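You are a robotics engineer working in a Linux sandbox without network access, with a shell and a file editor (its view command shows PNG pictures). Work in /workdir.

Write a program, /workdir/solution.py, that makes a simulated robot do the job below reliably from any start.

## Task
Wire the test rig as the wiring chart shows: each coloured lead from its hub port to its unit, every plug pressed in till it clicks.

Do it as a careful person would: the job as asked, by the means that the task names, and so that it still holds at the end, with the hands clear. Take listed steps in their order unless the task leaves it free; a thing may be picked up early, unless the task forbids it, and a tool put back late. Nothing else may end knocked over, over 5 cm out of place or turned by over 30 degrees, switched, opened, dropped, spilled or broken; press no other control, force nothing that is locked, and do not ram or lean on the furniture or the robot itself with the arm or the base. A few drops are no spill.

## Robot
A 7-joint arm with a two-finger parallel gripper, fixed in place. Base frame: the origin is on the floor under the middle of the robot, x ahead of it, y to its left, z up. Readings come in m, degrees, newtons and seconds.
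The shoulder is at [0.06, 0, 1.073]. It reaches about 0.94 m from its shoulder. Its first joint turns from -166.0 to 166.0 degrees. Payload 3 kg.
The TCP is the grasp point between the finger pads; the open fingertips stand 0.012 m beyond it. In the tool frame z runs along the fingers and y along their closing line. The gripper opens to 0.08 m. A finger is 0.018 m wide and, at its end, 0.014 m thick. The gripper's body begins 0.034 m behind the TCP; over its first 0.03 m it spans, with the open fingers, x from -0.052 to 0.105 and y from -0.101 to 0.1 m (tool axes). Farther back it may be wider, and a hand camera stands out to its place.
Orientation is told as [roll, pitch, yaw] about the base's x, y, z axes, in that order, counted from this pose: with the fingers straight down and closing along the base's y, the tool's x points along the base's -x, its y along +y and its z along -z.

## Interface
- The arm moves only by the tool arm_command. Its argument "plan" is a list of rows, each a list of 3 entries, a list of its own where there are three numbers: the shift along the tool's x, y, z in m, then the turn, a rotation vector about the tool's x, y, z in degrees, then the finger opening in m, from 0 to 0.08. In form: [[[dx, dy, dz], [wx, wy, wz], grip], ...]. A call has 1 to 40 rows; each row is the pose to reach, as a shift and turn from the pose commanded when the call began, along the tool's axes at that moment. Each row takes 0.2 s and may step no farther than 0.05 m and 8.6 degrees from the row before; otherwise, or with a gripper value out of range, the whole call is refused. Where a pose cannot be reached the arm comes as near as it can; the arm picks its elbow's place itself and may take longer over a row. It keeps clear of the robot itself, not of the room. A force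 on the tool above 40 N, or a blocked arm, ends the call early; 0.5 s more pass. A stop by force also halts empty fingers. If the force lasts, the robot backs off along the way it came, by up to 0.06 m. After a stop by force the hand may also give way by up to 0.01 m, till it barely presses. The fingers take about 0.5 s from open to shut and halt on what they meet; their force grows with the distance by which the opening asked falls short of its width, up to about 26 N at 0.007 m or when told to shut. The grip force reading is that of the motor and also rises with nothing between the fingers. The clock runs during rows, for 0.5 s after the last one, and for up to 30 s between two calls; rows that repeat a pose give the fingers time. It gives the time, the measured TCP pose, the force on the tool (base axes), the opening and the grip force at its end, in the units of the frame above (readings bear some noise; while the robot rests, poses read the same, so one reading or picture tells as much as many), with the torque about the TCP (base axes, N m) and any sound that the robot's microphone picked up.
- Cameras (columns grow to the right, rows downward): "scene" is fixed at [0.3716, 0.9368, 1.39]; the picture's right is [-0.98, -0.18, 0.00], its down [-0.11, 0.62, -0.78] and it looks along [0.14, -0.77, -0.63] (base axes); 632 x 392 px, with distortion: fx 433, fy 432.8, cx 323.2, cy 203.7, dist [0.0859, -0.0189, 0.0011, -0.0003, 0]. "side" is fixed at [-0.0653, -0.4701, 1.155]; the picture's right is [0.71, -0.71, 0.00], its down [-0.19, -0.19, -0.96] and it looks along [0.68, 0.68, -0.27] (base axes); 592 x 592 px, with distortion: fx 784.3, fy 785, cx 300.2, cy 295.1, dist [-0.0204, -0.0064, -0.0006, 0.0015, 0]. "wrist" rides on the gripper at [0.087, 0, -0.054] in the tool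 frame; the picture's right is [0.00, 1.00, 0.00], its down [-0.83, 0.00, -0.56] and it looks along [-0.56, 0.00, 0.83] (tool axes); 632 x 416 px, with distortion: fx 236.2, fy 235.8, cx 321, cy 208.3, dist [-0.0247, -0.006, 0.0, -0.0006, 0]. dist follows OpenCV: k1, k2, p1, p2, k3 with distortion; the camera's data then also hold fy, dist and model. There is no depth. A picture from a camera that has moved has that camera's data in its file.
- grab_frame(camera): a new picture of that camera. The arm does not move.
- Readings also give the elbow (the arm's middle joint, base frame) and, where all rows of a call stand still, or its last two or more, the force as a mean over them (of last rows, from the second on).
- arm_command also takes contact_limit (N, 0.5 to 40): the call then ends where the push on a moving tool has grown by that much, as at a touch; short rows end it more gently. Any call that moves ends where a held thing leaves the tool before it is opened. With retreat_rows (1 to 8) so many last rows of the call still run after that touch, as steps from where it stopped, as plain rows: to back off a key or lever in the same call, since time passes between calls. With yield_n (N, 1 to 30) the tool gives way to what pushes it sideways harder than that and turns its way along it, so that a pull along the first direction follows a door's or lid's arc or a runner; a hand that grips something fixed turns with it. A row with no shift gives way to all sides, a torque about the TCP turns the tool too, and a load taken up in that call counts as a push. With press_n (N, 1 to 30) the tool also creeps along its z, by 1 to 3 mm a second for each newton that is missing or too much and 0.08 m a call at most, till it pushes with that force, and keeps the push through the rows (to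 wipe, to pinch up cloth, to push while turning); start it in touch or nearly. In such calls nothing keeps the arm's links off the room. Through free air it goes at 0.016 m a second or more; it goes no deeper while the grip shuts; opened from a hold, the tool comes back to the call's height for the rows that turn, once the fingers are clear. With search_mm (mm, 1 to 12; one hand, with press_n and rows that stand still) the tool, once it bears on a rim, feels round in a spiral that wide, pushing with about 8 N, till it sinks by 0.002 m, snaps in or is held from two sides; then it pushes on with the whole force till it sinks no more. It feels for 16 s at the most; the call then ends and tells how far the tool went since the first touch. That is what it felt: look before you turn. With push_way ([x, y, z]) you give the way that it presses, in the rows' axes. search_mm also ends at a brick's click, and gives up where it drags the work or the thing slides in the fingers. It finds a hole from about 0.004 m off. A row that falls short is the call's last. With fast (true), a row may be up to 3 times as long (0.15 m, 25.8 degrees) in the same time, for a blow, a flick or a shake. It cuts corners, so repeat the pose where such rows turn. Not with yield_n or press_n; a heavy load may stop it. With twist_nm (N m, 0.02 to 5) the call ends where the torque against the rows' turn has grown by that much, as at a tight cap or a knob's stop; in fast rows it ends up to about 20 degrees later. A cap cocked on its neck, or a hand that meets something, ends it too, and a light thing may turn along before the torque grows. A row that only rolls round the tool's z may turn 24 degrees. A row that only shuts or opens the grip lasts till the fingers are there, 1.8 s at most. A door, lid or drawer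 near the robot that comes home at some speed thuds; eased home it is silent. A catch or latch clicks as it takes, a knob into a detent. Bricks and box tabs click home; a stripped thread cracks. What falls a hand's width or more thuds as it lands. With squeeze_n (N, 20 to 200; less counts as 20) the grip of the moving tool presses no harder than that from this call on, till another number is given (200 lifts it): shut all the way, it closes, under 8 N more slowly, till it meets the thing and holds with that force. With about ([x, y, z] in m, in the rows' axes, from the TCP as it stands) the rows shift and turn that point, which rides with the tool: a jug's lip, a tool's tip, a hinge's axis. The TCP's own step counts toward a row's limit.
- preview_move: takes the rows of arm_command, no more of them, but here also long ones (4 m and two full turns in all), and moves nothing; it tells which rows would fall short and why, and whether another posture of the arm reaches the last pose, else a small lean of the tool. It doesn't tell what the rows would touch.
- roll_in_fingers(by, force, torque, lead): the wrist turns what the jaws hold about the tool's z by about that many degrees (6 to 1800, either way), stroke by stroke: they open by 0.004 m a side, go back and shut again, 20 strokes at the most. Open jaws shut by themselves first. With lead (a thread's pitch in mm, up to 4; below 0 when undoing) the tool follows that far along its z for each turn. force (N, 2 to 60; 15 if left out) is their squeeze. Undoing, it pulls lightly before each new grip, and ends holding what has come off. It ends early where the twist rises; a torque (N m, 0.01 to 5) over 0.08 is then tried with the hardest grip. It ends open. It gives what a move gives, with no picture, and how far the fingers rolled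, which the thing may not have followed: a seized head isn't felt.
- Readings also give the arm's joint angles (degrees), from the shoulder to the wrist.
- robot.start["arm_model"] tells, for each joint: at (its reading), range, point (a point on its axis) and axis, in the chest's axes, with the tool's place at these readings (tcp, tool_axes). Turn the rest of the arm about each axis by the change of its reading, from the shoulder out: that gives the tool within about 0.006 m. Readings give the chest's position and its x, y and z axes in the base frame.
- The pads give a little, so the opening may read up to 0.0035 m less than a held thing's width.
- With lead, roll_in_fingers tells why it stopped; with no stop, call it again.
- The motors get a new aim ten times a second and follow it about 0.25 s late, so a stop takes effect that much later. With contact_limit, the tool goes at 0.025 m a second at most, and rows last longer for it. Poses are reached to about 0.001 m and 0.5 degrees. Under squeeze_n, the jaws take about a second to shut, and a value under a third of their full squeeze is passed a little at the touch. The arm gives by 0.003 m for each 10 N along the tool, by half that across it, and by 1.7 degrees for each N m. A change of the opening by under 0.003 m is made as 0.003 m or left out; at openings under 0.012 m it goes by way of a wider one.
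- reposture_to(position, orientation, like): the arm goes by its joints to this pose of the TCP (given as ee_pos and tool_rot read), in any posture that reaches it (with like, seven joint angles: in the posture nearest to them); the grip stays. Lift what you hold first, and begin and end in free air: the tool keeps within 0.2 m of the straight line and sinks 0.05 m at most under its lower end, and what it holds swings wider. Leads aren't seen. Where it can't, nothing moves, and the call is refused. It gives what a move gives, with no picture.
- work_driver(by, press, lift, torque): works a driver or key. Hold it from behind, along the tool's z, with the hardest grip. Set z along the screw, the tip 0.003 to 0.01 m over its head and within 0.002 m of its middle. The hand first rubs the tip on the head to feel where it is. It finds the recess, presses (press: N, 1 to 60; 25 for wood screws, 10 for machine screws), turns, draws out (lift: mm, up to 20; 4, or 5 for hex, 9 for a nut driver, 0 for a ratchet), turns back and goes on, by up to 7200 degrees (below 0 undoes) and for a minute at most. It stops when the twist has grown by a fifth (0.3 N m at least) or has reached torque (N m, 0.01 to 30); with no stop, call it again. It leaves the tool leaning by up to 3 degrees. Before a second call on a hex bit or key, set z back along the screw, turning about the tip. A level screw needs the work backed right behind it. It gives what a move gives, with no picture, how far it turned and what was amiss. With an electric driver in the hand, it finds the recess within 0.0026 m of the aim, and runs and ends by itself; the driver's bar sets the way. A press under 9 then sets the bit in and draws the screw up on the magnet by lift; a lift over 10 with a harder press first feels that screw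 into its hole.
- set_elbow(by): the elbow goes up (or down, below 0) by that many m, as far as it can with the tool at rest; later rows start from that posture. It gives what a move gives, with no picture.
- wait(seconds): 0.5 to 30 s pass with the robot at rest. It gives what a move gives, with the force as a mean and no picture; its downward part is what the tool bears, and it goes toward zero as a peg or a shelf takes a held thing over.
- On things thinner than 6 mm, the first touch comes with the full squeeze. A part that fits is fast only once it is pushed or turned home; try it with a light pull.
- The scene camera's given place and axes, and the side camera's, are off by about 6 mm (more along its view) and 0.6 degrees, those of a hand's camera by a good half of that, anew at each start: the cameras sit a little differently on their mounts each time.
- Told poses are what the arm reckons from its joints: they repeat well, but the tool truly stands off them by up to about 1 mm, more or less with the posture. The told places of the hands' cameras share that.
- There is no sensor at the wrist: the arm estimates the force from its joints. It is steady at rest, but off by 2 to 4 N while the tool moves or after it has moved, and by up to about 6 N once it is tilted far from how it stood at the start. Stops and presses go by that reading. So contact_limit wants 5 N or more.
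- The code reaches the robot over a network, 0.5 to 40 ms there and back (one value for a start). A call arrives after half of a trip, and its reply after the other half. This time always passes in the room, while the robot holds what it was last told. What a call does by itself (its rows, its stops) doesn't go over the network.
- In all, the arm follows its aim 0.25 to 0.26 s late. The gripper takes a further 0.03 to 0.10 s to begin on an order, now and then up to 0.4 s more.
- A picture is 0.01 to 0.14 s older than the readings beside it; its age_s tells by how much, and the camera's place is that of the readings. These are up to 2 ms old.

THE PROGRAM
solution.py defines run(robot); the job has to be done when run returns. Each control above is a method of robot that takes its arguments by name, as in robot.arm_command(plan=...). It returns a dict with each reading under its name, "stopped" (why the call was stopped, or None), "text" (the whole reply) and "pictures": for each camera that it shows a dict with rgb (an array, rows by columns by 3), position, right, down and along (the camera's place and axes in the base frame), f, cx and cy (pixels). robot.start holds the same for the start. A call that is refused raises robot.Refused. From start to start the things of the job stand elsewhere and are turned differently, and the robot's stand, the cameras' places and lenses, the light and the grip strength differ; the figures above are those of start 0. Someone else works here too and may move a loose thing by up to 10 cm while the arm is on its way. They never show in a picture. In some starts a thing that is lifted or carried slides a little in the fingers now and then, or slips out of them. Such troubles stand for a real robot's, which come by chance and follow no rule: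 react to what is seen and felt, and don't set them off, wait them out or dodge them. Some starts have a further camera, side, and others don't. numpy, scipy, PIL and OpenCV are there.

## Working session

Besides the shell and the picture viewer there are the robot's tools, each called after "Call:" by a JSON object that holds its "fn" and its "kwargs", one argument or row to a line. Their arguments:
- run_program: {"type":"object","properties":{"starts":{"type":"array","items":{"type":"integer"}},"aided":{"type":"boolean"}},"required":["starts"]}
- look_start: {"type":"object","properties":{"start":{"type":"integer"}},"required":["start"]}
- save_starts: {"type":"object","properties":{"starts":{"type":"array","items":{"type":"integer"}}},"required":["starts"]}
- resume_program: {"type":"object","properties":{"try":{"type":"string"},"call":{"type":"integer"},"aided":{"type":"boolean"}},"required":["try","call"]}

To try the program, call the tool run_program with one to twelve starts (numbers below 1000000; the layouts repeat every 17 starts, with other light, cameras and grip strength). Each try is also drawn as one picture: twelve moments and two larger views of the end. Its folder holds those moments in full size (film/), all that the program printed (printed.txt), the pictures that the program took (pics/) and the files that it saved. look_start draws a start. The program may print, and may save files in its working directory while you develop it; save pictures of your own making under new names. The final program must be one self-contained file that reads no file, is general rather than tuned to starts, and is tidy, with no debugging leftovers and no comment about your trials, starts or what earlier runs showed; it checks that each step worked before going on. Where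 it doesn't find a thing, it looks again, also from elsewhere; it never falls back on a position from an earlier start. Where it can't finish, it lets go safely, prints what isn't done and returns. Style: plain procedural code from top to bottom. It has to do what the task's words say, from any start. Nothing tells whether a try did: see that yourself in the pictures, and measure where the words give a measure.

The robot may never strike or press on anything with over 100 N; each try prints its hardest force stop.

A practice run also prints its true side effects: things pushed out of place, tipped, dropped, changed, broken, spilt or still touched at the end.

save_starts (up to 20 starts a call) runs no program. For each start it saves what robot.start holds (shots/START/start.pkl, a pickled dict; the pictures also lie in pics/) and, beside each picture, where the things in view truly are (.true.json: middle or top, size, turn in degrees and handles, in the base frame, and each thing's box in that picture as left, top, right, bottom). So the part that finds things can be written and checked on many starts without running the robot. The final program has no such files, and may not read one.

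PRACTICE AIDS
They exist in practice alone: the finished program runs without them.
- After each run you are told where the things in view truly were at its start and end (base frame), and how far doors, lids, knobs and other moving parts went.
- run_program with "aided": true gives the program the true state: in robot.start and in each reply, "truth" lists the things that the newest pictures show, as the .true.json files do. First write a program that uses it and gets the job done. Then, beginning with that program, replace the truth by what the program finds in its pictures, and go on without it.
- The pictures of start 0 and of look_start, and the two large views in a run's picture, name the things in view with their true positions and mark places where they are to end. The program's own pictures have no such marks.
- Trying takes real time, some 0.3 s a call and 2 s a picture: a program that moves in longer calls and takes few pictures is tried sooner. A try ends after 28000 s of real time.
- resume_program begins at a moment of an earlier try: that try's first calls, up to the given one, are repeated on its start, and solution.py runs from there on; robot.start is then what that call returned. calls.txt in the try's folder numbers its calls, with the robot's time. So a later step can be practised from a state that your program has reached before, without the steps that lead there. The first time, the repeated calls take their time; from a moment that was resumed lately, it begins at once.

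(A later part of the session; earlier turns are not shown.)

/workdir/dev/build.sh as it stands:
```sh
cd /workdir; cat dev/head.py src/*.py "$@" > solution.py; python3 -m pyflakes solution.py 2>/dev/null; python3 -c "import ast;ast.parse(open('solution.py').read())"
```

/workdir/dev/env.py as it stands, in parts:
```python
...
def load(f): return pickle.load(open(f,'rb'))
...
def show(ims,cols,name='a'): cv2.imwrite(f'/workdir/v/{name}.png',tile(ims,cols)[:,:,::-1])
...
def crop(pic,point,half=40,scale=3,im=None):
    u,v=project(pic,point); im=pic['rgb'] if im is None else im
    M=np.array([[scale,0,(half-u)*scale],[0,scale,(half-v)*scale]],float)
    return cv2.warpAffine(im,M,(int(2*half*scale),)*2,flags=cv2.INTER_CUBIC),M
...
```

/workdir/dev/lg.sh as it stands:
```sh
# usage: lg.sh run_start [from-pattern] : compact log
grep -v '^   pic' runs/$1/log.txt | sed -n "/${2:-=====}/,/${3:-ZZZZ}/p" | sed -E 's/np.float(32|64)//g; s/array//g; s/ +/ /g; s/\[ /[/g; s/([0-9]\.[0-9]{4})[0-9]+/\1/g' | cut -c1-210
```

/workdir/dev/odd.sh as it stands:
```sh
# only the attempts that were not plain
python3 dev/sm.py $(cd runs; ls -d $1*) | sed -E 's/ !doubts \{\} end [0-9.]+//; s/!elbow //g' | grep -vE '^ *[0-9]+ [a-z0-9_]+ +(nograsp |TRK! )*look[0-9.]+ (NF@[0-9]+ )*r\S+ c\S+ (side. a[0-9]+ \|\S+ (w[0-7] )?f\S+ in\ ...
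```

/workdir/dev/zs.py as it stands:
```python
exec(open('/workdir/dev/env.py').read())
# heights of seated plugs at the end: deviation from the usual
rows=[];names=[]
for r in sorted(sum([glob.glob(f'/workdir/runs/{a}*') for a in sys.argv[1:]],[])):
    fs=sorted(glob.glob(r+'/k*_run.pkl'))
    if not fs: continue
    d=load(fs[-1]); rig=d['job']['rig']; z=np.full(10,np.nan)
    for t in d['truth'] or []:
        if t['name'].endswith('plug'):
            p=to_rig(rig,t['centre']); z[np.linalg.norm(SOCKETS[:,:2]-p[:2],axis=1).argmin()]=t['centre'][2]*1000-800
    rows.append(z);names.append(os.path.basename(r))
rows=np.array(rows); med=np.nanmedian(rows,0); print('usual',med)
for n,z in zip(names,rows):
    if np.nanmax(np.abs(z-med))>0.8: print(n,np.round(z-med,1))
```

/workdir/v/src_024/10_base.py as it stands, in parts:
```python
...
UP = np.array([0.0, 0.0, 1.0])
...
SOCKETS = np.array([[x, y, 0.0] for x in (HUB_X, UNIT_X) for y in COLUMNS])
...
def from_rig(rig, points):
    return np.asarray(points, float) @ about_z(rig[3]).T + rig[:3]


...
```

Call:
{"fn": "run_program", "kwargs": {
  "starts": [210,211,212,214,216,217,218,219,220,221,222,223],
  "aided": true
}}

```text
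start 210: the program ran to its end; ended at 564 s after 388 calls; force stops 0; side effects: none; picture: runs/028_start210/film.png
truly, at the start (base frame, m): red lead middle [0.656, 0.143, 0.757]; red plug middle [0.683, 0.242, 0.76], turned 178.0 degrees; red plug middle [0.639, 0.244, 0.76], turned 178.0 degrees; yellow lead middle [0.411, 0.154, 0.757]; yellow plug middle [0.437, 0.254, 0.76], turned 178.0 degrees; yellow plug middle [0.393, 0.256, 0.76], turned 178.0 degrees; green lead middle [0.738, 0.139, 0.757]; green plug middle [0.765, 0.24, 0.76], turned 178.0 degrees; green plug middle [0.721, 0.242, 0.76], turned 178.0 degrees; white lead middle [0.493, 0.15, 0.757]; white plug middle [0.519, 0.251, 0.76], turned 178.0 degrees; white plug middle [0.475, 0.253, 0.76], turned 178.0 degrees; blue lead middle [0.574, 0.147, 0.757]; blue plug middle [0.601, 0.245, 0.759], turned 178.0 degrees; blue plug middle [0.557, 0.247, 0.759], turned 178.0 degrees; leads tray middle [0.576, 0.17, 0.77], turned 178.0 degrees
truly, at the end (base frame, m): red lead middle [0.579, 0.545, 0.834]; red plug middle [0.492, 0.569, 0.807], turned 178.0 degrees; red plug middle [0.597, 0.514, 0.806], turned -91.0 degrees; yellow lead middle [0.574, 0.456, 0.829]; yellow plug middle [0.595, 0.41, 0.805], turned -91.0 degrees; yellow plug middle [0.491, 0.516, 0.805], turned 89.0 degrees; green lead middle [0.55, 0.551, 0.81]; green plug middle [0.49, 0.465, 0.805], turned -91.0 degrees; green plug middle [0.598, 0.566, 0.805], turned -90.0 degrees; white lead middle [0.576, 0.414, 0.836]; white plug middle [0.594, 0.358, 0.804], turned -61.0 degrees; white plug middle [0.49, 0.413, 0.804], turned 88.0 degrees; blue lead middle [0.576, 0.41, 0.822]; blue plug middle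 [0.487, 0.36, 0.808], turned 89.0 degrees; blue plug middle [0.596, 0.462, 0.807], turned -91.0 degrees; test rig middle [0.568, 0.463, 0.785], turned -91.0 degrees

start 211: the program ran to its end; ended at 1130 s after 708 calls; force stops 1, the hardest at 40 N; side effects: none; picture: runs/028_start211/film.png
truly, at the start (base frame, m): red lead middle [0.62, -0.386, 0.757]; red plug middle [0.705, -0.328, 0.76], turned 136.0 degrees; red plug middle [0.673, -0.298, 0.76], turned 136.0 degrees; yellow lead middle [0.442, -0.216, 0.757]; yellow plug middle [0.528, -0.158, 0.76], turned 136.0 degrees; yellow plug middle [0.496, -0.127, 0.76], turned 136.0 degrees; green lead middle [0.68, -0.442, 0.757]; green plug middle [0.766, -0.384, 0.76], turned 136.0 degrees; green plug middle [0.734, -0.353, 0.76], turned 136.0 degrees; white lead middle [0.501, -0.273, 0.757]; white plug middle [0.588, -0.214, 0.76], turned 136.0 degrees; white plug middle [0.556, -0.184, 0.76], turned 136.0 degrees; blue lead middle [0.561, -0.329, 0.757]; blue plug middle [0.646, -0.272, 0.759], turned 136.0 degrees; blue plug middle [0.614, -0.242, 0.759], turned 136.0 degrees; leads tray middle [0.577, -0.312, 0.77], turned 136.0 degrees
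truly, at the end (base frame, m): red lead middle [0.847, -0.027, 0.817]; red plug middle [0.771, 0.021, 0.807], turned 161.0 degrees; red plug middle [0.857, -0.061, 0.806], turned -106.0 degrees; yellow lead middle [0.809, -0.085, 0.835]; yellow plug middle [0.825, -0.16, 0.805], turned -108.0 degrees; yellow plug middle [0.756, -0.028, 0.805], turned 72.0 degrees; green lead middle [0.845, -0.057, 0.824]; green plug middle [0.739, -0.078, 0.805], turned 72.0 degrees; green plug middle [0.873, -0.011, 0.805], turned -108.0 degrees; white lead middle [0.789, -0.138, 0.84]; white plug middle [0.723, -0.127, 0.804], turned -108.0 degrees; white plug middle [0.809, -0.21, 0.804], turned 102.0 degrees; blue lead middle [0.803, -0.176, 0.821]; blue plug middle [0.707, -0.176, 0.807], turned 72.0 degrees; blue plug middle [0.841, -0.11, 0.807], turned -106.0 degrees; test rig middle [0.814, -0.102, 0.785], turned -108.0 degrees

start 212: the program ran to its end; ended at 616 s after 429 calls; force stops 0; side effects: none; picture: runs/028_start212/film.png
truly, at the start (base frame, m): red lead middle [0.709, 0.17, 0.757]; red plug middle [0.738, 0.269, 0.76], turned 176.0 degrees; red plug middle [0.695, 0.272, 0.76], turned 176.0 degrees; yellow lead middle [0.464, 0.188, 0.757]; yellow plug middle [0.493, 0.288, 0.76], turned 176.0 degrees; yellow plug middle [0.449, 0.291, 0.76], turned 176.0 degrees; green lead middle [0.791, 0.165, 0.757]; green plug middle [0.82, 0.265, 0.76], turned 176.0 degrees; green plug middle [0.776, 0.268, 0.76], turned 176.0 degrees; white lead middle [0.546, 0.182, 0.757]; white plug middle [0.575, 0.282, 0.76], turned 176.0 degrees; white plug middle [0.531, 0.286, 0.76], turned 176.0 degrees; blue lead middle [0.628, 0.176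, 0.757]; blue plug middle [0.657, 0.274, 0.759], turned 176.0 degrees; blue plug middle [0.613, 0.277, 0.759], turned 176.0 degrees; leads tray middle [0.629, 0.2, 0.77], turned 176.0 degrees
truly, at the end (base frame, m): red lead middle [0.632, 0.574, 0.831]; red plug middle [0.545, 0.607, 0.807], turned -178.0 degrees; red plug middle [0.647, 0.546, 0.807], turned -94.0 degrees; yellow lead middle [0.62, 0.49, 0.83]; yellow plug middle [0.638, 0.442, 0.805], turned -95.0 degrees; yellow plug middle [0.541, 0.554, 0.805], turned 85.0 degrees; green lead middle [0.589, 0.593, 0.818]; green plug middle [0.537, 0.502, 0.805], turned -94.0 degrees; green plug middle [0.651, 0.598, 0.804], turned -94.0 degrees; white lead middle [0.625, 0.447, 0.832]; white plug middle [0.634, 0.39, 0.804], turned -64.0 degrees; white plug middle [0.533, 0.451, 0.804], turned 79.0 degrees; blue lead middle [0.621, 0.444, 0.823]; blue plug middle [0.527, 0.399, 0.807], turned 86.0 degrees; blue plug middle [0.643, 0.494, 0.807], turned -94.0 degrees; test rig middle [0.615, 0.496, 0.785], turned -95.0 degrees

start 214: the program ran to its end; ended at 591 s after 405 calls; force stops 0; side effects: none; picture: runs/028_start214/film.png
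truly, at the start (base frame, m): red lead middle [0.753, 0.127, 0.757]; red plug middle [0.774, 0.228, 0.76], turned -179.0 degrees; red plug middle [0.73, 0.227, 0.76], turned -179.0 degrees; yellow lead middle [0.507, 0.123, 0.757]; yellow plug middle [0.528, 0.225, 0.76], turned -179.0 degrees; yellow plug middle [0.484, 0.224, 0.76], turned -179.0 degrees; green lead middle [0.835, 0.129, 0.757]; green plug middle [0.855, 0.231, 0.76], turned -179.0 degrees; green plug middle [0.811, 0.23, 0.76], turned -179.0 degrees; white lead middle [0.589, 0.124, 0.757]; white plug middle [0.609, 0.227, 0.76], turned -179.0 degrees; white plug middle [0.566, 0.226, 0.76], turned -179.0 degrees; blue lead middle [0.671, 0.126, 0.757]; blue plug middle [0.692, 0.226, 0.759], turned -179.0 degrees; blue plug middle [0.648, 0.225, 0.759], turned -179.0 degrees; leads tray middle [0.671, 0.149, 0.77], turned -179.0 degrees
truly, at the end (base frame, m): red lead middle [0.676, 0.52, 0.816]; red plug middle [0.6, 0.545, 0.807], turned 176.0 degrees; red plug middle [0.703, 0.486, 0.806], turned -93.0 degrees; yellow lead middle [0.674, 0.436, 0.83]; yellow plug middle [0.696, 0.382, 0.805], turned -94.0 degrees; yellow plug middle [0.598, 0.493, 0.805], turned 86.0 degrees; green lead middle [0.653, 0.528, 0.815]; green plug middle [0.594, 0.441, 0.805], turned -94.0 degrees; green plug middle [0.707, 0.538, 0.805], turned -93.0 degrees; white lead middle [0.686, 0.386, 0.83]; white plug middle [0.693, 0.331, 0.804], turned -64.0 degrees; white plug middle [0.591, 0.389, 0.804], turned 83.0 degrees; blue lead middle [0.647, 0.422, 0.819]; blue plug middle [0.586, 0.337, 0.807], turned -93.0 degrees; blue plug middle [0.7, 0.434, 0.807], turned -92.0 degrees; test rig middle [0.672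, 0.436, 0.785], turned -94.0 degrees

start 216: the program ran to its end; ended at 734 s after 489 calls; force stops 0; side effects: none; picture: runs/028_start216/film.png
truly, at the start (base frame, m): red lead middle [0.709, 0.041, 0.757]; red plug middle [0.729, 0.142, 0.76], turned -179.0 degrees; red plug middle [0.685, 0.141, 0.76], turned -179.0 degrees; yellow lead middle [0.463, 0.037, 0.757]; yellow plug middle [0.483, 0.139, 0.76], turned -179.0 degrees; yellow plug middle [0.439, 0.138, 0.76], turned -179.0 degrees; green lead middle [0.791, 0.042, 0.757]; green plug middle [0.811, 0.145, 0.76], turned -179.0 degrees; green plug middle [0.767, 0.144, 0.76], turned -179.0 degrees; white lead middle [0.545, 0.038, 0.757]; white plug middle [0.565, 0.141, 0.76], turned -179.0 degrees; white plug middle [0.521, 0.14, 0.76], turned -179.0 degrees; blue lead middle [0.626, 0.04, 0.757]; blue plug middle [0.647, 0.14, 0.759], turned -179.0 degrees; blue plug middle [0.603, 0.139, 0.759], turned -179.0 degrees; leads tray middle [0.626, 0.063, 0.77], turned -179.0 degrees
truly, at the end (base frame, m): red lead middle [0.658, 0.436, 0.83]; red plug middle [0.571, 0.477, 0.807], turned 170.0 degrees; red plug middle [0.667, 0.407, 0.807], turned -99.0 degrees; yellow lead middle [0.635, 0.354, 0.83]; yellow plug middle [0.65, 0.305, 0.805], turned -100.0 degrees; yellow plug middle [0.563, 0.425, 0.805], turned 80.0 degrees; green lead middle [0.614, 0.46, 0.819]; green plug middle [0.554, 0.374, 0.805], turned -99.0 degrees; green plug middle [0.676, 0.459, 0.805], turned -99.0 degrees; white lead middle [0.632, 0.312, 0.834]; white plug middle [0.641, 0.253, 0.807], turned -69.0 degrees; white plug middle [0.546, 0.323, 0.804], turned 80.0 degrees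; blue lead middle [0.631, 0.301, 0.821]; blue plug middle [0.659, 0.356, 0.807], turned 81.0 degrees; blue plug middle [0.536, 0.272, 0.808], turned -100.0 degrees; test rig middle [0.631, 0.361, 0.785], turned -100.0 degrees

start 217: the program ran to its end; ended at 782 s after 514 calls; force stops 0; side effects: none; picture: runs/028_start217/film.png
truly, at the start (base frame, m): red lead middle [0.621, 0.134, 0.757]; red plug middle [0.646, 0.233, 0.76], turned 178.0 degrees; red plug middle [0.602, 0.235, 0.76], turned 178.0 degrees; yellow lead middle [0.375, 0.142, 0.757]; yellow plug middle [0.4, 0.243, 0.76], turned 178.0 degrees; yellow plug middle [0.356, 0.244, 0.76], turned 178.0 degrees; green lead middle [0.703, 0.131, 0.757]; green plug middle [0.728, 0.233, 0.76], turned 178.0 degrees; green plug middle [0.684, 0.234, 0.76], turned 178.0 degrees; white lead middle [0.457, 0.139, 0.757]; white plug middle [0.482, 0.241, 0.76], turned 178.0 degrees; white plug middle [0.438, 0.242, 0.76], turned 178.0 degrees; blue lead middle [0.539, 0.137, 0.757]; blue plug middle [0.564, 0.236, 0.759], turned 178.0 degrees; blue plug middle [0.52, 0.237, 0.759], turned 178.0 degrees; test rig middle [0.537, 0.49, 0.785], turned -61.0 degrees
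truly, at the end (base frame, m): red lead middle [0.483, 0.557, 0.824]; red plug middle [0.417, 0.543, 0.807], turned -150.0 degrees; red plug middle [0.536, 0.549, 0.806], turned -60.0 degrees; yellow lead middle [0.539, 0.481, 0.828]; yellow plug middle [0.586, 0.459, 0.805], turned -61.0 degrees; yellow plug middle [0.443, 0.498, 0.805], turned 118.0 degrees; green lead middle [0.527, 0.534, 0.826]; green plug middle [0.468, 0.453, 0.805], turned 119.0 degrees; green plug middle [0.511, 0.595, 0.805], turned -61.0 degrees; white lead middle [0.583, 0.45, 0.841]; white plug middle [0.611, 0.413, 0.804], turned -31.0 degrees; white plug middle [0.494, 0.407, 0.804], turned 163.0 degrees; blue lead middle [0.579, 0.443, 0.822]; blue plug middle [0.518, 0.361, 0.807], turned 119.0 degrees; blue plug middle [0.561, 0.504, 0.807], turned -61.0 degrees; test rig middle [0.537, 0.49, 0.785], turned -61.0 degrees

start 218: the program ran to its end; ended at 822 s after 542 calls; force stops 0; side effects: none; picture: runs/028_start218/film.png
truly, at the start (base frame, m): red lead middle [0.761, 0.103, 0.757]; red plug middle [0.775, 0.205, 0.76], turned -175.0 degrees; red plug middle [0.731, 0.201, 0.76], turned -175.0 degrees; yellow lead middle [0.516, 0.082, 0.757]; yellow plug middle [0.529, 0.185, 0.76], turned -175.0 degrees; yellow plug middle [0.485, 0.181, 0.76], turned -175.0 degrees; green lead middle [0.843, 0.11, 0.757]; green plug middle [0.856, 0.214, 0.76], turned -175.0 degrees; green plug middle [0.812, 0.21, 0.76], turned -175.0 degrees; white lead middle [0.598, 0.089, 0.757]; white plug middle [0.611, 0.193, 0.76], turned -175.0 degrees; white plug middle [0.567, 0.189, 0.76], turned -175.0 degrees; blue lead middle [0.679, 0.096, 0.757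]; blue plug middle [0.693, 0.197, 0.759], turned -175.0 degrees; blue plug middle [0.649, 0.194, 0.759], turned -175.0 degrees; leads tray middle [0.678, 0.119, 0.77], turned -175.0 degrees
truly, at the end (base frame, m): red lead middle [0.699, 0.513, 0.829]; red plug middle [0.605, 0.529, 0.807], turned -175.0 degrees; red plug middle [0.716, 0.488, 0.806], turned -84.0 degrees; yellow lead middle [0.692, 0.422, 0.827]; yellow plug middle [0.728, 0.385, 0.805], turned -84.0 degrees; yellow plug middle [0.612, 0.477, 0.805], turned 96.0 degrees; green lead middle [0.668, 0.518, 0.812]; green plug middle [0.616, 0.425, 0.805], turned -84.0 degrees; green plug middle [0.711, 0.54, 0.805], turned -83.0 degrees; white lead middle [0.722, 0.376, 0.834]; white plug middle [0.734, 0.333, 0.804], turned -54.0 degrees; white plug middle [0.623, 0.373, 0.804], turned 97.0 degrees; blue lead middle [0.709, 0.383, 0.818]; blue plug middle [0.627, 0.321, 0.807], turned 96.0 degrees; blue plug middle [0.722, 0.436, 0.807], turned -84.0 degrees; test rig middle [0.695, 0.433, 0.785], turned -84.0 degrees

start 219: the program ran to its end; ended at 571 s after 390 calls; force stops 0; side effects: none; picture: runs/028_start219/film.png
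truly, at the start (base frame, m): red lead middle [0.708, 0.067, 0.757]; red plug middle [0.732, 0.167, 0.76], turned 179.0 degrees; red plug middle [0.688, 0.168, 0.76], turned 179.0 degrees; yellow lead middle [0.462, 0.071, 0.757]; yellow plug middle [0.486, 0.173, 0.76], turned 179.0 degrees; yellow plug middle [0.442, 0.173, 0.76], turned 179.0 degrees; green lead middle [0.79, 0.066, 0.757]; green plug middle [0.814, 0.168, 0.76], turned 179.0 degrees; green plug middle [0.77, 0.168, 0.76], turned 179.0 degrees; white lead middle [0.544, 0.07, 0.757]; white plug middle [0.568, 0.172, 0.76], turned 179.0 degrees; white plug middle [0.524, 0.172, 0.76], turned 179.0 degrees; blue lead middle [0.626, 0.069, 0.757]; blue plug middle [0.65, 0.168, 0.759], turned 179.0 degrees; blue plug middle [0.606, 0.169, 0.759], turned 179.0 degrees
truly, at the end (base frame, m): red lead middle [0.689, 0.489, 0.834]; red plug middle [0.618, 0.541, 0.807], turned -161.0 degrees; red plug middle [0.693, 0.449, 0.806], turned -114.0 degrees; yellow lead middle [0.639, 0.402, 0.828]; yellow plug middle [0.651, 0.354, 0.805], turned -115.0 degrees; yellow plug middle [0.598, 0.493, 0.805], turned 65.0 degrees; green lead middle [0.669, 0.502, 0.811]; green plug middle [0.575, 0.446, 0.805], turned -114.0 degrees; green plug middle [0.715, 0.496, 0.805], turned -114.0 degrees; white lead middle [0.637, 0.365, 0.831]; white plug middle [0.629, 0.307, 0.804], turned -84.0 degrees; white plug middle [0.554, 0.398, 0.804], turned 65.0 degrees; blue lead middle [0.635, 0.363, 0.82]; blue plug middle [0.532, 0.351, 0.808], turned 66.0 degrees; blue plug middle [0.672, 0.402, 0.807], turned -113.0 degrees; test rig middle [0.647, 0.413, 0.785], turned -114.0 degrees

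start 220: the program ran to its end; ended at 578 s after 401 calls; force stops 0; side effects: none; picture: runs/028_start220/film.png
truly, at the start (base frame, m): red lead middle [0.764, 0.015, 0.757]; red plug middle [0.785, 0.116, 0.76], turned -179.0 degrees; red plug middle [0.741, 0.115, 0.76], turned -179.0 degrees; yellow lead middle [0.519, 0.012, 0.757]; yellow plug middle [0.539, 0.114, 0.76], turned -179.0 degrees; yellow plug middle [0.495, 0.114, 0.76], turned -179.0 degrees; green lead middle [0.847, 0.017, 0.757]; green plug middle [0.867, 0.119, 0.76], turned -179.0 degrees; green plug middle [0.823, 0.118, 0.76], turned -179.0 degrees; white lead middle [0.601, 0.013, 0.757]; white plug middle [0.621, 0.116, 0.76], turned -179.0 degrees; white plug middle [0.577, 0.115, 0.76], turned -179.0 degrees; blue lead middle [0.682, 0.015, 0.757]; blue plug middle [0.703, 0.115, 0.759], turned -179.0 degrees; blue plug middle [0.659, 0.114, 0.759], turned -179.0 degrees; leads tray middle [0.682, 0.038, 0.77], turned -179.0 degrees
truly, at the end (base frame, m): red lead middle [0.687, 0.432, 0.832]; red plug middle [0.599, 0.439, 0.807], turned 134.0 degrees; red plug middle [0.713, 0.405, 0.806], turned -79.0 degrees; yellow lead middle [0.7, 0.344, 0.83]; yellow plug middle [0.731, 0.303, 0.804], turned -81.0 degrees; yellow plug middle [0.609, 0.388, 0.805], turned 100.0 degrees; green lead middle [0.701, 0.41, 0.827]; green plug middle [0.617, 0.336, 0.805], turned 100.0 degrees; green plug middle [0.705, 0.457, 0.805], turned -80.0 degrees; white lead middle [0.719, 0.306, 0.846]; white plug middle [0.739, 0.251, 0.804], turned -50.0 degrees; white plug middle [0.626, 0.285, 0.804], turned 99.0 degrees; blue lead middle [0.672, 0.328, 0.818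]; blue plug middle [0.634, 0.234, 0.808], turned -80.0 degrees; blue plug middle [0.722, 0.354, 0.807], turned -78.0 degrees; test rig middle [0.694, 0.349, 0.785], turned -80.0 degrees

start 221: the program ran to its end; ended at 545 s after 374 calls; force stops 0; side effects: none; picture: runs/028_start221/film.png
truly, at the start (base frame, m): red lead middle [0.624, 0.113, 0.757]; red plug middle [0.638, 0.215, 0.76], turned -176.0 degrees; red plug middle [0.595, 0.212, 0.76], turned -176.0 degrees; yellow lead middle [0.379, 0.096, 0.757]; yellow plug middle [0.393, 0.199, 0.76], turned -176.0 degrees; yellow plug middle [0.349, 0.195, 0.76], turned -176.0 degrees; green lead middle [0.706, 0.119, 0.757]; green plug middle [0.72, 0.223, 0.76], turned -176.0 degrees; green plug middle [0.676, 0.219, 0.76], turned -176.0 degrees; white lead middle [0.46, 0.101, 0.757]; white plug middle [0.475, 0.205, 0.76], turned -176.0 degrees; white plug middle [0.431, 0.202, 0.76], turned -176.0 degrees; blue lead middle [0.542, 0.108, 0.757]; blue plug middle [0.557, 0.209, 0.759], turned -176.0 degrees; blue plug middle [0.513, 0.205, 0.759], turned -176.0 degrees; test rig middle [0.539, 0.454, 0.785], turned -111.0 degrees
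truly, at the end (base frame, m): red lead middle [0.575, 0.536, 0.836]; red plug middle [0.503, 0.579, 0.806], turned -155.0 degrees; red plug middle [0.584, 0.493, 0.806], turned -110.0 degrees; yellow lead middle [0.542, 0.444, 0.83]; yellow plug middle [0.547, 0.396, 0.805], turned -111.0 degrees; yellow plug middle [0.485, 0.53, 0.805], turned 69.0 degrees; green lead middle [0.541, 0.553, 0.818]; green plug middle [0.466, 0.482, 0.805], turned -110.0 degrees; green plug middle [0.602, 0.542, 0.805], turned -110.0 degrees; white lead middle [0.532, 0.401, 0.833]; white plug middle [0.529, 0.347, 0.804], turned -80.0 degrees; white plug middle [0.448, 0.433, 0.804], turned 25.0 degrees; blue lead middle [0.535, 0.4, 0.826]; blue plug middle [0.428, 0.385, 0.807], turned 69.0 degrees; blue plug middle [0.565, 0.444, 0.807], turned -110.0 degrees; test rig middle [0.539, 0.454, 0.785], turned -111.0 degrees

start 222: the program ran to its end; ended at 576 s after 386 calls; force stops 1, the hardest at 40 N; side effects: none; picture: runs/028_start222/film.png
truly, at the start (base frame, m): red lead middle [0.758, -0.008, 0.757]; red plug middle [0.781, 0.092, 0.76], turned 179.0 degrees; red plug middle [0.737, 0.093, 0.76], turned 179.0 degrees; yellow lead middle [0.512, -0.004, 0.757]; yellow plug middle [0.535, 0.097, 0.76], turned 179.0 degrees; yellow plug middle [0.491, 0.098, 0.76], turned 179.0 degrees; green lead middle [0.84, -0.008, 0.757]; green plug middle [0.863, 0.093, 0.76], turned 179.0 degrees; green plug middle [0.819, 0.094, 0.76], turned 179.0 degrees; white lead middle [0.594, -0.006, 0.757]; white plug middle [0.617, 0.097, 0.76], turned 179.0 degrees; white plug middle [0.573, 0.097, 0.76], turned 179.0 degrees; blue lead middle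 [0.676, -0.006, 0.757]; blue plug middle [0.699, 0.093, 0.759], turned 179.0 degrees; blue plug middle [0.655, 0.094, 0.759], turned 179.0 degrees; leads tray middle [0.677, 0.017, 0.77], turned 179.0 degrees
truly, at the end (base frame, m): red lead middle [0.666, 0.406, 0.837]; red plug middle [0.577, 0.421, 0.807], turned 175.0 degrees; red plug middle [0.687, 0.377, 0.809], turned -87.0 degrees; yellow lead middle [0.656, 0.354, 0.836]; yellow plug middle [0.696, 0.273, 0.804], turned -85.0 degrees; yellow plug middle [0.582, 0.369, 0.805], turned 94.0 degrees; green lead middle [0.669, 0.361, 0.828]; green plug middle [0.586, 0.317, 0.805], turned 95.0 degrees; green plug middle [0.684, 0.429, 0.805], turned -84.0 degrees; white lead middle [0.677, 0.277, 0.847]; white plug middle [0.701, 0.222, 0.804], turned -55.0 degrees; white plug middle [0.591, 0.265, 0.804], turned 140.0 degrees; blue lead middle [0.637, 0.295, 0.818]; blue plug middle [0.594, 0.213, 0.807], turned -85.0 degrees; blue plug middle [0.692, 0.326, 0.807], turned -85.0 degrees; test rig middle [0.664, 0.323, 0.785], turned -85.0 degrees

start 223: the program ran to its end; ended at 667 s after 465 calls; force stops 0; side effects: none; picture: runs/028_start223/film.png
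truly, at the start (base frame, m): red lead middle [0.772, 0.024, 0.757]; red plug middle [0.791, 0.124, 0.76], turned -179.0 degrees; red plug middle [0.748, 0.123, 0.76], turned -179.0 degrees; yellow lead middle [0.526, 0.018, 0.757]; yellow plug middle [0.546, 0.12, 0.76], turned -179.0 degrees; yellow plug middle [0.502, 0.119, 0.76], turned -179.0 degrees; green lead middle [0.854, 0.026, 0.757]; green plug middle [0.873, 0.128, 0.76], turned -179.0 degrees; green plug middle [0.829, 0.127, 0.76], turned -179.0 degrees; white lead middle [0.608, 0.02, 0.757]; white plug middle [0.627, 0.123, 0.76], turned -179.0 degrees; white plug middle [0.584, 0.122, 0.76], turned -179.0 degrees; blue lead middle [0.69, 0.022, 0.757]; blue plug middle [0.71, 0.122, 0.759], turned -179.0 degrees; blue plug middle [0.666, 0.121, 0.759], turned -179.0 degrees; leads tray middle [0.689, 0.045, 0.77], turned -179.0 degrees
truly, at the end (base frame, m): red lead middle [0.646, 0.415, 0.831]; red plug middle [0.568, 0.422, 0.807], turned 148.0 degrees; red plug middle [0.684, 0.396, 0.807], turned -75.0 degrees; yellow lead middle [0.673, 0.366, 0.864]; yellow plug middle [0.708, 0.295, 0.805], turned -76.0 degrees; yellow plug middle [0.581, 0.372, 0.805], turned 104.0 degrees; green lead middle [0.662, 0.357, 0.821]; green plug middle [0.593, 0.321, 0.805], turned 103.0 degrees; green plug middle [0.672, 0.447, 0.805], turned -76.0 degrees; white lead middle [0.68, 0.304, 0.849]; white plug middle [0.721, 0.244, 0.804], turned -45.0 degrees; white plug middle [0.605, 0.27, 0.804], turned 103.0 degrees; blue lead middle [0.644, 0.321, 0.818]; blue plug middle [0.616, 0.219, 0.807], turned -76.0 degrees; blue plug middle [0.696, 0.345, 0.807], turned -76.0 degrees; test rig middle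 [0.669, 0.339, 0.785], turned -77.0 degrees
```

```bash
cd /workdir; sh dev/odd.sh 028; python3 dev/zs.py 028; cat runs/028*/printed.txt
```

```text
# 028_start210
 293 red0_293   look0.84 r-0.78 c0.0 side1 a45 |0/28 w4 f0.9 in(0,0) <snap18> R R R
 512 white3_512 look0.96 r0.5 c1.1 side1 a60 |0/28 w4 f0.8 in(0,0) <snap21> R !doubts {2: -0.01} end 563.9
# 028_start211
 131 green5_131 look0.57 r-0.0 c1.3 side1 a45 |0/28 w3 f-2.1 f-2.2 w5 f0.1 in(0,0) R <snap15> R
 253 red6_253   look0.44 r0.0 c1.3 side1 a45 |0/28 w4 f1.0 in(0,0) <snap16> R R
 322 red0_322   look0.83 r0.16 c-0.1 side1 a45 |0/28 w3 f0.5 in(0,0) <snap13> R R
 434 yellow1_434 look0.83 r0.96 c2.8 side1 a44 |0/28 w4 f2.0 w4 f0.0 in(0,0) R <snap17> R
 495 white9_495 look0.95 r0.0 c1.4 side1 a44 |30/28 w1 f-0.0 in(0,0) R R R R R R R R R w2 f8.8 NF@618
 621 white9_621 !again nograsp look0.80 r0.54 c2.0 side1 a45 |30/28 w1 f-2.2 f-2.1 w1 f-0.5 in(0,0) R R R R R R R R R NF@752
 754 white9_754 look0.92 r-0.0 c4.0 side1 a74 |30/28 t42 w5 f0.6 in(0,0) R R R R R R R R R w0 f7.6 NF@889
 892 white9_892 !again nograsp !again nograsp !drag 0.03 231 look0.97 r0.35 c1.3 side1 a60 |30/28 w1 f0.3 in(0,0) R <snap15> R
1030 white3_1030 !again look0.80 NF@1051 NF@1053 !again look0.80 NF@1078 r0.24 c1.1 side1 a44 |0/28 w4 f0.2 in(-1,0) <snap15> R !elbow
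# 028_start212
  77 blue4_77   look0.76 r0.47 c5.6 side1 a54 |0/28 w6 w6 w6 NF@126
 567 white3_567 look0.79 r0.51 c-0.1 side1 a45 |0/28 w2 f-0.1 in(0,0) <snap16> !doubts {2: -0.05} end 616.2
# 028_start214
  15 blue7_15   look0.64 r0.0 c1.3 side1 a44 |0/28 w5 f-3.7 f-0.4 in(0,0) <snap14> R
# 028_start216
  14 blue7_14   look0.74 r0.0 c1.2 side1 a45 |0/28 w1 f-2.8 f-6.0 NF@74
 163 green5_163 look0.77 r0.0 c1.2 side1 a44 NF@188
 277 green2_277 look0.87 r0.74 c3.0 side0 a45 NF@293
 296 green2_296 look0.65 NF@308 NF@309 NF@311 !blocked look0.91 r0.63 c2.9 side1 a45 |0/28 w4 f-1.3 in(0,0) R <snap20> R
 580 white9_580 look0.96 r0.0 c1.2 side1 a44 |30/28 w4 f-0.0 in(0,-1) R R R R R R R R <snap26> R
# 028_start217
 290 red0_290   look0.80 r-0.03 c0.3 side1 a44 |0/28 w10 f2.9 w10 f0.3 NF@380
 600 white3_600 look0.96 r0.04 c1.5 side1 a59 |0/28 w3 f0.7 in(0,0) R <snap20> R !elbow
# 028_start218
  83 blue4_83   look0.83 r-0.44 c5.9 side1 a45 |0/28 NF@106 !heavy 0.0 21.9 !heavy 0.2 21.9 w32
 116 blue4_116  nograsp nograsp !drag 0.03 31 NF@167 nograsp !drag 0.03 149 look0.71 r0.38 c2.5 sideNone a59 NF@232
 334 green2_334 look0.92 r0.39 c6.0 side1 a49 NF@350
 523 yellow8_523 look0.78 r-0.0 c1.2 side1 a44 |0/28 w5 f-3.1 f0.2 in(0,0) <snap13> R
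 702 white3_702 look0.97 !blocked look0.97 !blocked look0.87 NF@749 !blocked !drag 0.03 128 look0.89 r-0.04 c0.8 side1 a55 |0/28 w1 f-0.6 in(0,0) <snap12> R
# 028_start219
  78 blue4_78   look0.84 r0.23 c1.7 sideNone a50 |0/28 w4 f-1.5 in(0,0) <snap15>
 180 green2_180 look0.45 r0.49 c5.3 side1 a49 |0/28 w8 f-2.4 w7 f0.1 in(0,0) R <snap16> R
 299 red0_299   look0.78 r0.08 c0.6 side1 a45 |0/28 w8 f1.0 in(0,0) R <snap13> R R R
# 028_start220
  15 blue7_15   look0.71 NF@39 r-0.0 c1.3 side1 a45 |0/28 w3 f-3.2 f0.4 in(0,0) <snap14>
# 028_start221
# 028_start222
 178 green2_178 nograsp nograsp !drag 0.03 262 NF@203 look0.83 r0.93 c2.7 side1 a50 |0/28 w1 f0.0 in(0,0) <snap14>
 243 red6_243   look0.76 r0.0 c1.2 side1 a45 |0/28 w1 f0.6 in(0,0) R <snap15> R NF@307 R
 523 white3_523 look0.97 r0.14 c0.8 side1 a54 |0/28 w2 f0.6 in(0,0) <snap17> R !doubts {7: 0.2, 9: -0.09} end 576.0
# 028_start223
 201 green2_201 nograsp nograsp !drag 0.03 298 look0.91 r0.26 c1.3 side1 a45 |0/28 w2 f0.5 in(0,0) <snap15> R
 353 red0_353   look0.89 NF@367 r0.67 c0.3 side1 a45 |0/28 w9 f2.5 w10 f0.1 in(0,0) R <snap19> R R
usual [7. 5. 5. 4. 7. 5. 6. 7. 5. 4.]
028_start210 [0. 0. 0. 0. 1. 0. 0. 0. 0. 0.]
028_start212 [ 0.  0.  0.  0.  0. -1.  1.  0.  0.  0.]
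028_start216 [0. 0. 0. 0. 1. 0. 1. 0. 0. 3.]
028_start219 [0. 0. 0. 0. 1. 0. 0. 0. 0. 0.]
028_start220 [ 0.  0.  0.  0.  1.  0.  0.  0. -1.  0.]
028_start221 [-1.  0.  0.  0.  0.  0.  0.  0.  0.  0.]
028_start222 [ 0.  0.  0.  0.  0.  0.  3.  0. -1.  0.]
028_start223 [0. 0. 0. 0. 0. 0. 1. 0. 0. 0.]
```

```bash
cd /workdir && cat > dev/press.sh <<'E'
sh dev/lg.sh $1 $2 | sed -n '/true wiped/,$p' | sed -E "s/q \[[^]]*\]//; s/the force on the tool changed.*//" | awk '/^ \. /{d=$0; sub(/ F .*/,"",d); sub(/^ \. [0-9.]+ /,"",d); next} /^lean/{print $0, d; next} {print}' | sed -E 's/set\(\) //; s/lean //; s/depth //' | cut -c1-140 | head -${3:-30}
E
sh dev/press.sh 028_start211 white9_495 22; echo; sh dev/press.sh 028_start216 white9_580 44 | tail -24; echo; sh dev/press.sh 028_start222 red6_243 22
```

```text
 true wiped white rig [-0.0584 -0.0443 0.0165] tool [-0.002 -0.0003 0.0153] yaw -90 tilt 1
0.003 -0.005 [-1.5 0.5 4.1] [-0.14 0.01 -0.03] {'snap'} [0.0066 -0.1192 0.0378] [0.1, -28.0, 12.2]
0.003 -0.005 [-1.9 0.4 5.3] [-0.14 0.05 -0.02] {'snap'} [0.0066 -0.1192 0.0378] [0.1, -28.0, 12.2]
felt -0.005
0.005 2.3 [-1. -1.7 3.6] [-0.19 -0.08 0.14] [0.0193 -0.1089 0.0355] [0.0, -27.9, 12.2]
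0.005 4.4 [-1.9 -1. 7. ] [-0.11 -0.1 0.12] [0.0192 -0.1088 0.0334] [0.0, -28.0, 12.3]
ENTERED 0 0
0.008 8.2 [-1.6 -0.9 9.1] [-0.08 0.01 0.12] [0.0195 -0.1088 0.0296] [0.0, -28.1, 12.3]
0.008 9.5 [-1.4 -0.8 13. ] [-0.05 -0.09 0.12] [0.0196 -0.1086 0.0283] [-0.1, -28.4, 12.3]
0.0092 10.6 [-0.6 -0.9 15.3] [0.03 -0.12 0.11] [0.0196 -0.1087 0.0272] [-0.1, -28.4, 12.3]
 true rocked white rig [0.0282 -0.1047 0.0145] tool [-0.0023 -0.0006 0.0154] yaw -60 tilt 1
0.0104 10.9 [-2.3 -0.8 18.7] [0.03 -0.06 0.05] [0.0198 -0.1089 0.0269] [-0.4, -28.7, 12.2]
 true rocked white rig [0.0282 -0.1047 0.0145] tool [-0.0023 -0.0004 0.0147] yaw -60 tilt 2
0.0116 11.5 [-3.1 0.1 19.8] [0.09 -0.03 -0.06] [0.0202 -0.109 0.0263] [-0.1, -28.7, 12.2]
 true rocked white rig [0.0282 -0.1047 0.0145] tool [-0.0028 -0.0005 0.0141] yaw -60 tilt 1
0.0128 12.3 [-4.1 0. 23. ] [0.09 -0.02 0. ] [0.0201 -0.1089 0.0255] [-0.2, -28.8, 12.3]
 true rocked white rig [0.0282 -0.1047 0.0145] tool [-0.0028 -0.0004 0.0131] yaw -60 tilt 2
0.014 13.2 [-2.7 1.2 23.5] [-0.08 -0.14 -0.13] [0.0204 -0.1087 0.0246] [-0.1, -28.8, 12.3]
 true rocked white rig [0.0279 -0.1038 0.0145] tool [-0.0036 0.0002 0.0109] yaw -60 tilt 1
0.014 15.5 [-2.6 -0. 23.3] [-0.02 -0.02 0. ] [0.0206 -0.1082 0.0223] [-0.1, -29.2, 12.4]
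 true rocked white rig [0.0279 -0.1038 0.0145] tool [-0.0046 0.0001 0.0092] yaw -59 tilt 1
0.014 17.5 [-3.2 1.2 22.9] [-0.06 -0.1 -0.1 ] [0.0206 -0.1081 0.0203] [-0.3, -29.0, 12.2]

 true rocked white rig [0.0278 -0.1045 0.0139] tool [-0.0012 -0.0002 0.0148] yaw -59 tilt 2
0.0104 11.7 [0.4 -2. 20.2] [0.22 -0.14 0.08] [0.0207 -0.1085 0.0263] [0.1, -28.8, 20.7]
 true rocked white rig [0.0278 -0.1045 0.0139] tool [-0.0018 -0.0006 0.0142] yaw -60 tilt 2
0.0116 12.6 [0.6 0.2 21.2] [0.21 -0.11 0. ] [0.0203 -0.1083 0.0254] [0.3, -29.3, 20.5]
 true rocked white rig [0.0278 -0.1045 0.0139] tool [-0.0017 -0.0001 0.0131] yaw -60 tilt 3
0.0128 13.5 [-0.7 -1.2 24.7] [0.26 0.07 0.06] [0.021 -0.1084 0.0245] [0.3, -29.1, 20.4]
 true rocked white rig [0.0278 -0.1045 0.0139] tool [-0.0024 -0.0003 0.0099] yaw -59 tilt 2
0.0128 16.6 [1.6 -0.3 23.8] [0.21 -0.07 0. ] [0.0216 -0.1079 0.0214] [0.2, -29.3, 20.5]
 true rocked white rig [0.0278 -0.1045 0.0139] tool [-0.0033 -0.0006 0.0071] yaw -58 tilt 1
0.0128 19.5 [3.7 0.8 23.8] [0.06 0.23 0. ] [0.022 -0.1072 0.0185] [0.2, -29.3, 20.7]
 true rocked white rig [0.0278 -0.1045 0.0139] tool [-0.0041 -0.0007 0.0058] yaw -59 tilt 2
0.014 21.2 [0.7 1.3 24. ] [-0.02 -0. 0.13] [0.0218 -0.1072 0.0168] [0.4, -29.2, 20.5]
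 true rocked white rig [0.0277 -0.1036 0.0129] tool [-0.0048 0.0001 0.0064] yaw -59 tilt 1
0.0152 21.8 [0.5 1. 26.7] [0.11 0.19 0.09] [0.0214 -0.1074 0.0162] [0.4, -28.9, 20.7]
 true rocked white rig [0.0269 -0.1047 0.0129] tool [-0.0043 -0.0004 0.0058] yaw -60 tilt 1
0 20.8 [4.6 4.7 0.7] [0.01 -0.09 -0.13] {'snap'} [0.0208 -0.1074 0.0172] [0.2, -28.3, 20.6]
 true pressed white rig [0.0269 -0.1047 0.0139] tool [-0.0042 -0.0007 0.006 ] yaw -60 tilt 1
===== white3_682
track 17 [0.673 1.2637 0.0716]
fit white [-0.1377 -0.0863 -0.026 ] [-0.7283 -0.2178 -0.6497] -0.1467 0.9515 [0.9854 0.9862]
plug white [-0.1374 -0.0863 -0.0265] [-0.72 -0.22 -0.66] roll 0.02 cost -0.0 err [0.3 0.2 -1.7] -1 10
fit white [-0.1321 -0.0847 -0.0202] [0.8054 0.2164 0.5518] 0.1288 0.9419 [0.729 0.6979]
fit white [-0.0524 -0.0659 -0.0012] [-0.5153 -0.7772 -0.3612] 0.336 0.9243 [0.68 0.5451]
fit white [0.0504 -0.0215 -0.0303] [0.9481 0.0703 -0.3101] 0.6217 0.9082 [0.801 0.5088]

 true wiped red rig [-0.0564 0.0437 0.0174] tool [-0.0032 0.0003 0.014 ] yaw -90 tilt 1
0.003 0.4544 [-0.2 0.7 2.6] [-0.03 -0.03 0.06] {'snap'} [0.0062 0.0408 0.0338] [0.2, -28.2, 4.8]
0.003 0.5544 [-1.3 -0.1 6.4] [-0.04 -0.04 0.07] {'snap'} [0.0061 0.0408 0.0337] [0.3, -28.2, 4.7]
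felt 0.5544
0.005 1.0 [-1.7 -1.4 4.6] [0.24 -0. 0.07] [0.0188 0.0518 0.0327] [0.3, -28.2, 4.7]
0.005 2.6 [-1.3 -1.1 9.2] [0.14 0.15 0.08] [0.0187 0.0516 0.0311] [0.3, -28.3, 4.7]
ENTERED 0 0
0.008 4.4 [-3.2 -2.7 13. ] [0.22 0.07 0.12] [0.0187 0.0518 0.0293] [0.3, -28.4, 4.7]
0.008 5.0 [-3.7 -2.9 14.9] [0.19 -0.04 0.09] [0.0189 0.0518 0.0287] [0.4, -28.5, 4.6]
0.0092 6.6 [-2. -0.1 14.6] [0.14 0.03 0.02] [0.0187 0.0517 0.0271] [0.5, -28.7, 4.6]
 true rocked red rig [0.0276 0.0517 0.0154] tool [-0.0025 0.0002 0.014 ] yaw -90 tilt 1
0.0092 7.3 [-2.5 -0.2 15.2] [-0.05 -0.31 -0.01] [0.0187 0.0514 0.0264] [0.6, -28.6, 4.5]
 true rocked red rig [0.0276 0.0517 0.0144] tool [-0.0032 -0.0002 0.0137] yaw -90 tilt 1
0.0092 9.0 [-2. -0.8 15.9] [0.07 -0.06 -0.1 ] {'snap'} [0.0181 0.0517 0.0247] [0.4, -29.0, 4.7]
NOT FOLLOWED stopped in row 3: the force on the tool passed its limit at 40 N (the readings are from after the stop); the commanded pose is 
 true rocked red rig [0.0246 0.0519 0.0164] tool [-0.0005 0.0003 0.0095] yaw -93 tilt 9
0 9.4 [3.1 1. 1. ] [0.04 -0.21 -0.13] {'snap'} [0.0187 0.0517 0.0243] [0.2, -27.9, 4.8]
 true pressed red rig [0.0236 0.052 0.0164] tool [-0.0006 0.0003 0.0092] yaw -93 tilt 11
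===== red0_311
track 19 [-0.4658 0.4896 -0.1121]
fit red [-0.1491 0.0904 -0.0307] [-0.7538 0.0745 -0.6528] 0.2578 0.9055 [0.8944 0.9114]
plug red [-0.1488 0.0904 -0.0294] [-0.79 0.08 -0.61] roll 0.45 cost -0.0 err [-0.3 -0.4 -1.9] 0 -82
```

```bash
cd /workdir && cat > /tmp/w.py <<'E'
exec(open('/workdir/dev/env.py').read())
ims=[]
for run,s in (('028_start216',9),('028_start222',6),('028_start221',9)):
    for f in sorted(glob.glob(f'/workdir/runs/{run}/k*.pkl'))[-6:-2]:
        d=load(f); im=crop(d['pic'],from_rig(d['job']['rig'],SOCKETS[s]+UP*0.01),45,4)[0]
        ims.append((255*(im/255.)**0.7).astype(np.uint8))
show(ims,4)
E
python3 /tmp/w.py
```

```text
(no output)
```

View /workdir/v/a.png

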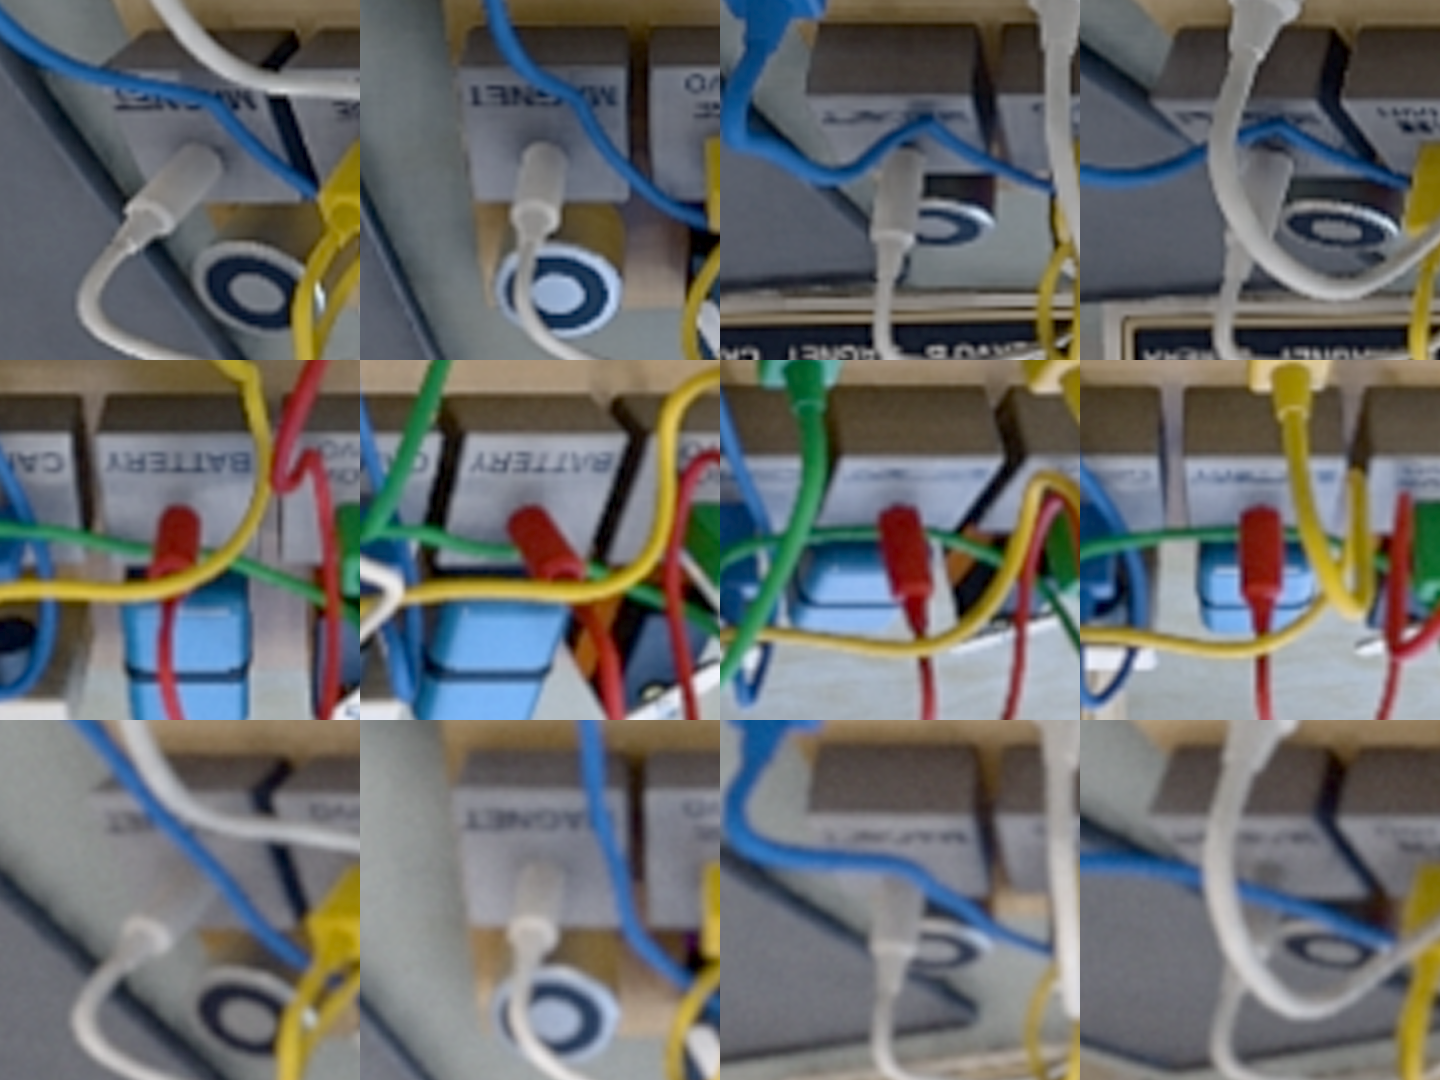

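```bash
cd /workdir && sh dev/lg.sh 028_start211 white9_495 | grep -B3 -A8 "^felt" | grep "^ \. " | head -8 | cut -c1-50; awk '$2>530 && $2<550' runs/028_start211/calls.txt | head -30; cat > solution.py <<'E'
import cv2, numpy as np
def run(robot):
    for cam in ('wrist','scene','side'):
        try:
            p=robot.grab_frame(camera=cam)['pictures'][cam]
            cv2.imwrite(f'j_{cam}.png',p['rgb'][:,:,::-1])
        except Exception as e: print(e)
E
```

```text
 . 549.8 [0.0066 -0.1192 0.0378] [0.1, -28.0, 12.2
 . 550.5 [0.0065 -0.1194 0.04 ] [0.0, -27.9, 12.2]
 . 551.4 [0.0191 -0.1078 0.0397] [0.1, -27.9, 12.2
 . 552.3 [0.0193 -0.1089 0.0355] [0.0, -27.9, 12.2
 . 553.2 [0.0192 -0.1088 0.0334] [0.0, -28.0, 12.3
 . 554.2 [0.0195 -0.1088 0.0296] [0.0, -28.1, 12.3
 . 606.7 [0.0062 -0.1193 0.029 ] [-0.1, -27.9, 11.
 . 607.5 [0.006 -0.1192 0.0309] [-0.1, -27.9, 11.9
360 530.2 s arm_command
361 532.5 s arm_command
362 532.5 s grab_frame
363 534.5 s arm_command
364 534.5 s grab_frame
365 536.4 s arm_command
366 537.1 s arm_command
367 539.4 s arm_command
368 540.1 s arm_command
369 541.4 s arm_command
370 547.9 s arm_command
371 548.9 s arm_command
372 549.8 s arm_command
```

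Call:
{"fn": "resume_program", "kwargs": {
  "try": "028_start211",
  "call": 378
}}

```text
start 211: the program ran to its end; ended at 555 s after 3 calls; force stops 0; side effects: rig white lead a is still touched; picture: runs/029_start211/film.png
truly, at the start (base frame, m): red lead middle [0.62, -0.386, 0.757]; red plug middle [0.705, -0.328, 0.76], turned 136.0 degrees; red plug middle [0.673, -0.298, 0.76], turned 136.0 degrees; yellow lead middle [0.442, -0.216, 0.757]; yellow plug middle [0.528, -0.158, 0.76], turned 136.0 degrees; yellow plug middle [0.496, -0.127, 0.76], turned 136.0 degrees; green lead middle [0.68, -0.442, 0.757]; green plug middle [0.766, -0.384, 0.76], turned 136.0 degrees; green plug middle [0.734, -0.353, 0.76], turned 136.0 degrees; white lead middle [0.501, -0.273, 0.757]; white plug middle [0.588, -0.214, 0.76], turned 136.0 degrees; white plug middle [0.556, -0.184, 0.76], turned 136.0 degrees; blue lead middle [0.561, -0.329, 0.757]; blue plug middle [0.646, -0.272, 0.759], turned 136.0 degrees; blue plug middle [0.614, -0.242, 0.759], turned 136.0 degrees; leads tray middle [0.577, -0.312, 0.77], turned 136.0 degrees
truly, at the end (base frame, m): red lead middle [0.847, -0.027, 0.817]; red plug middle [0.771, 0.022, 0.807], turned 162.0 degrees; red plug middle [0.857, -0.061, 0.806], turned -107.0 degrees; yellow lead middle [0.809, -0.084, 0.835]; yellow plug middle [0.825, -0.16, 0.805], turned -108.0 degrees; yellow plug middle [0.756, -0.028, 0.805], turned 72.0 degrees; green lead middle [0.845, -0.057, 0.824]; green plug middle [0.739, -0.078, 0.805], turned 73.0 degrees; green plug middle [0.873, -0.011, 0.805], turned -107.0 degrees; white lead middle [0.795, -0.151, 0.817]; white plug middle [0.809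, -0.209, 0.808], turned -78.0 degrees; white plug middle [0.658, -0.127, 0.766], turned 85.0 degrees; blue lead middle [0.811, -0.171, 0.821]; blue plug middle [0.708, -0.177, 0.807], turned 72.0 degrees; blue plug middle [0.841, -0.11, 0.807], turned -107.0 degrees; test rig middle [0.814, -0.102, 0.785], turned -108.0 degrees
```

```bash
cd /workdir && sh dev/build.sh; d=$(ls -d runs/029*); ls $d; python3 -c "
import cv2,sys
a=cv2.imread('$d/j_wrist.png')[130:390,170:470]; a=cv2.resize(a,None,fx=3,fy=3,interpolation=cv2.INTER_CUBIC)
cv2.imwrite('v/a.png',(255*(a/255.)**0.7).astype('uint8'))"
```

```text
calls.txt
film
film.png
j_scene.png
j_side.png
j_wrist.png
pics
printed.txt
solution.py
```

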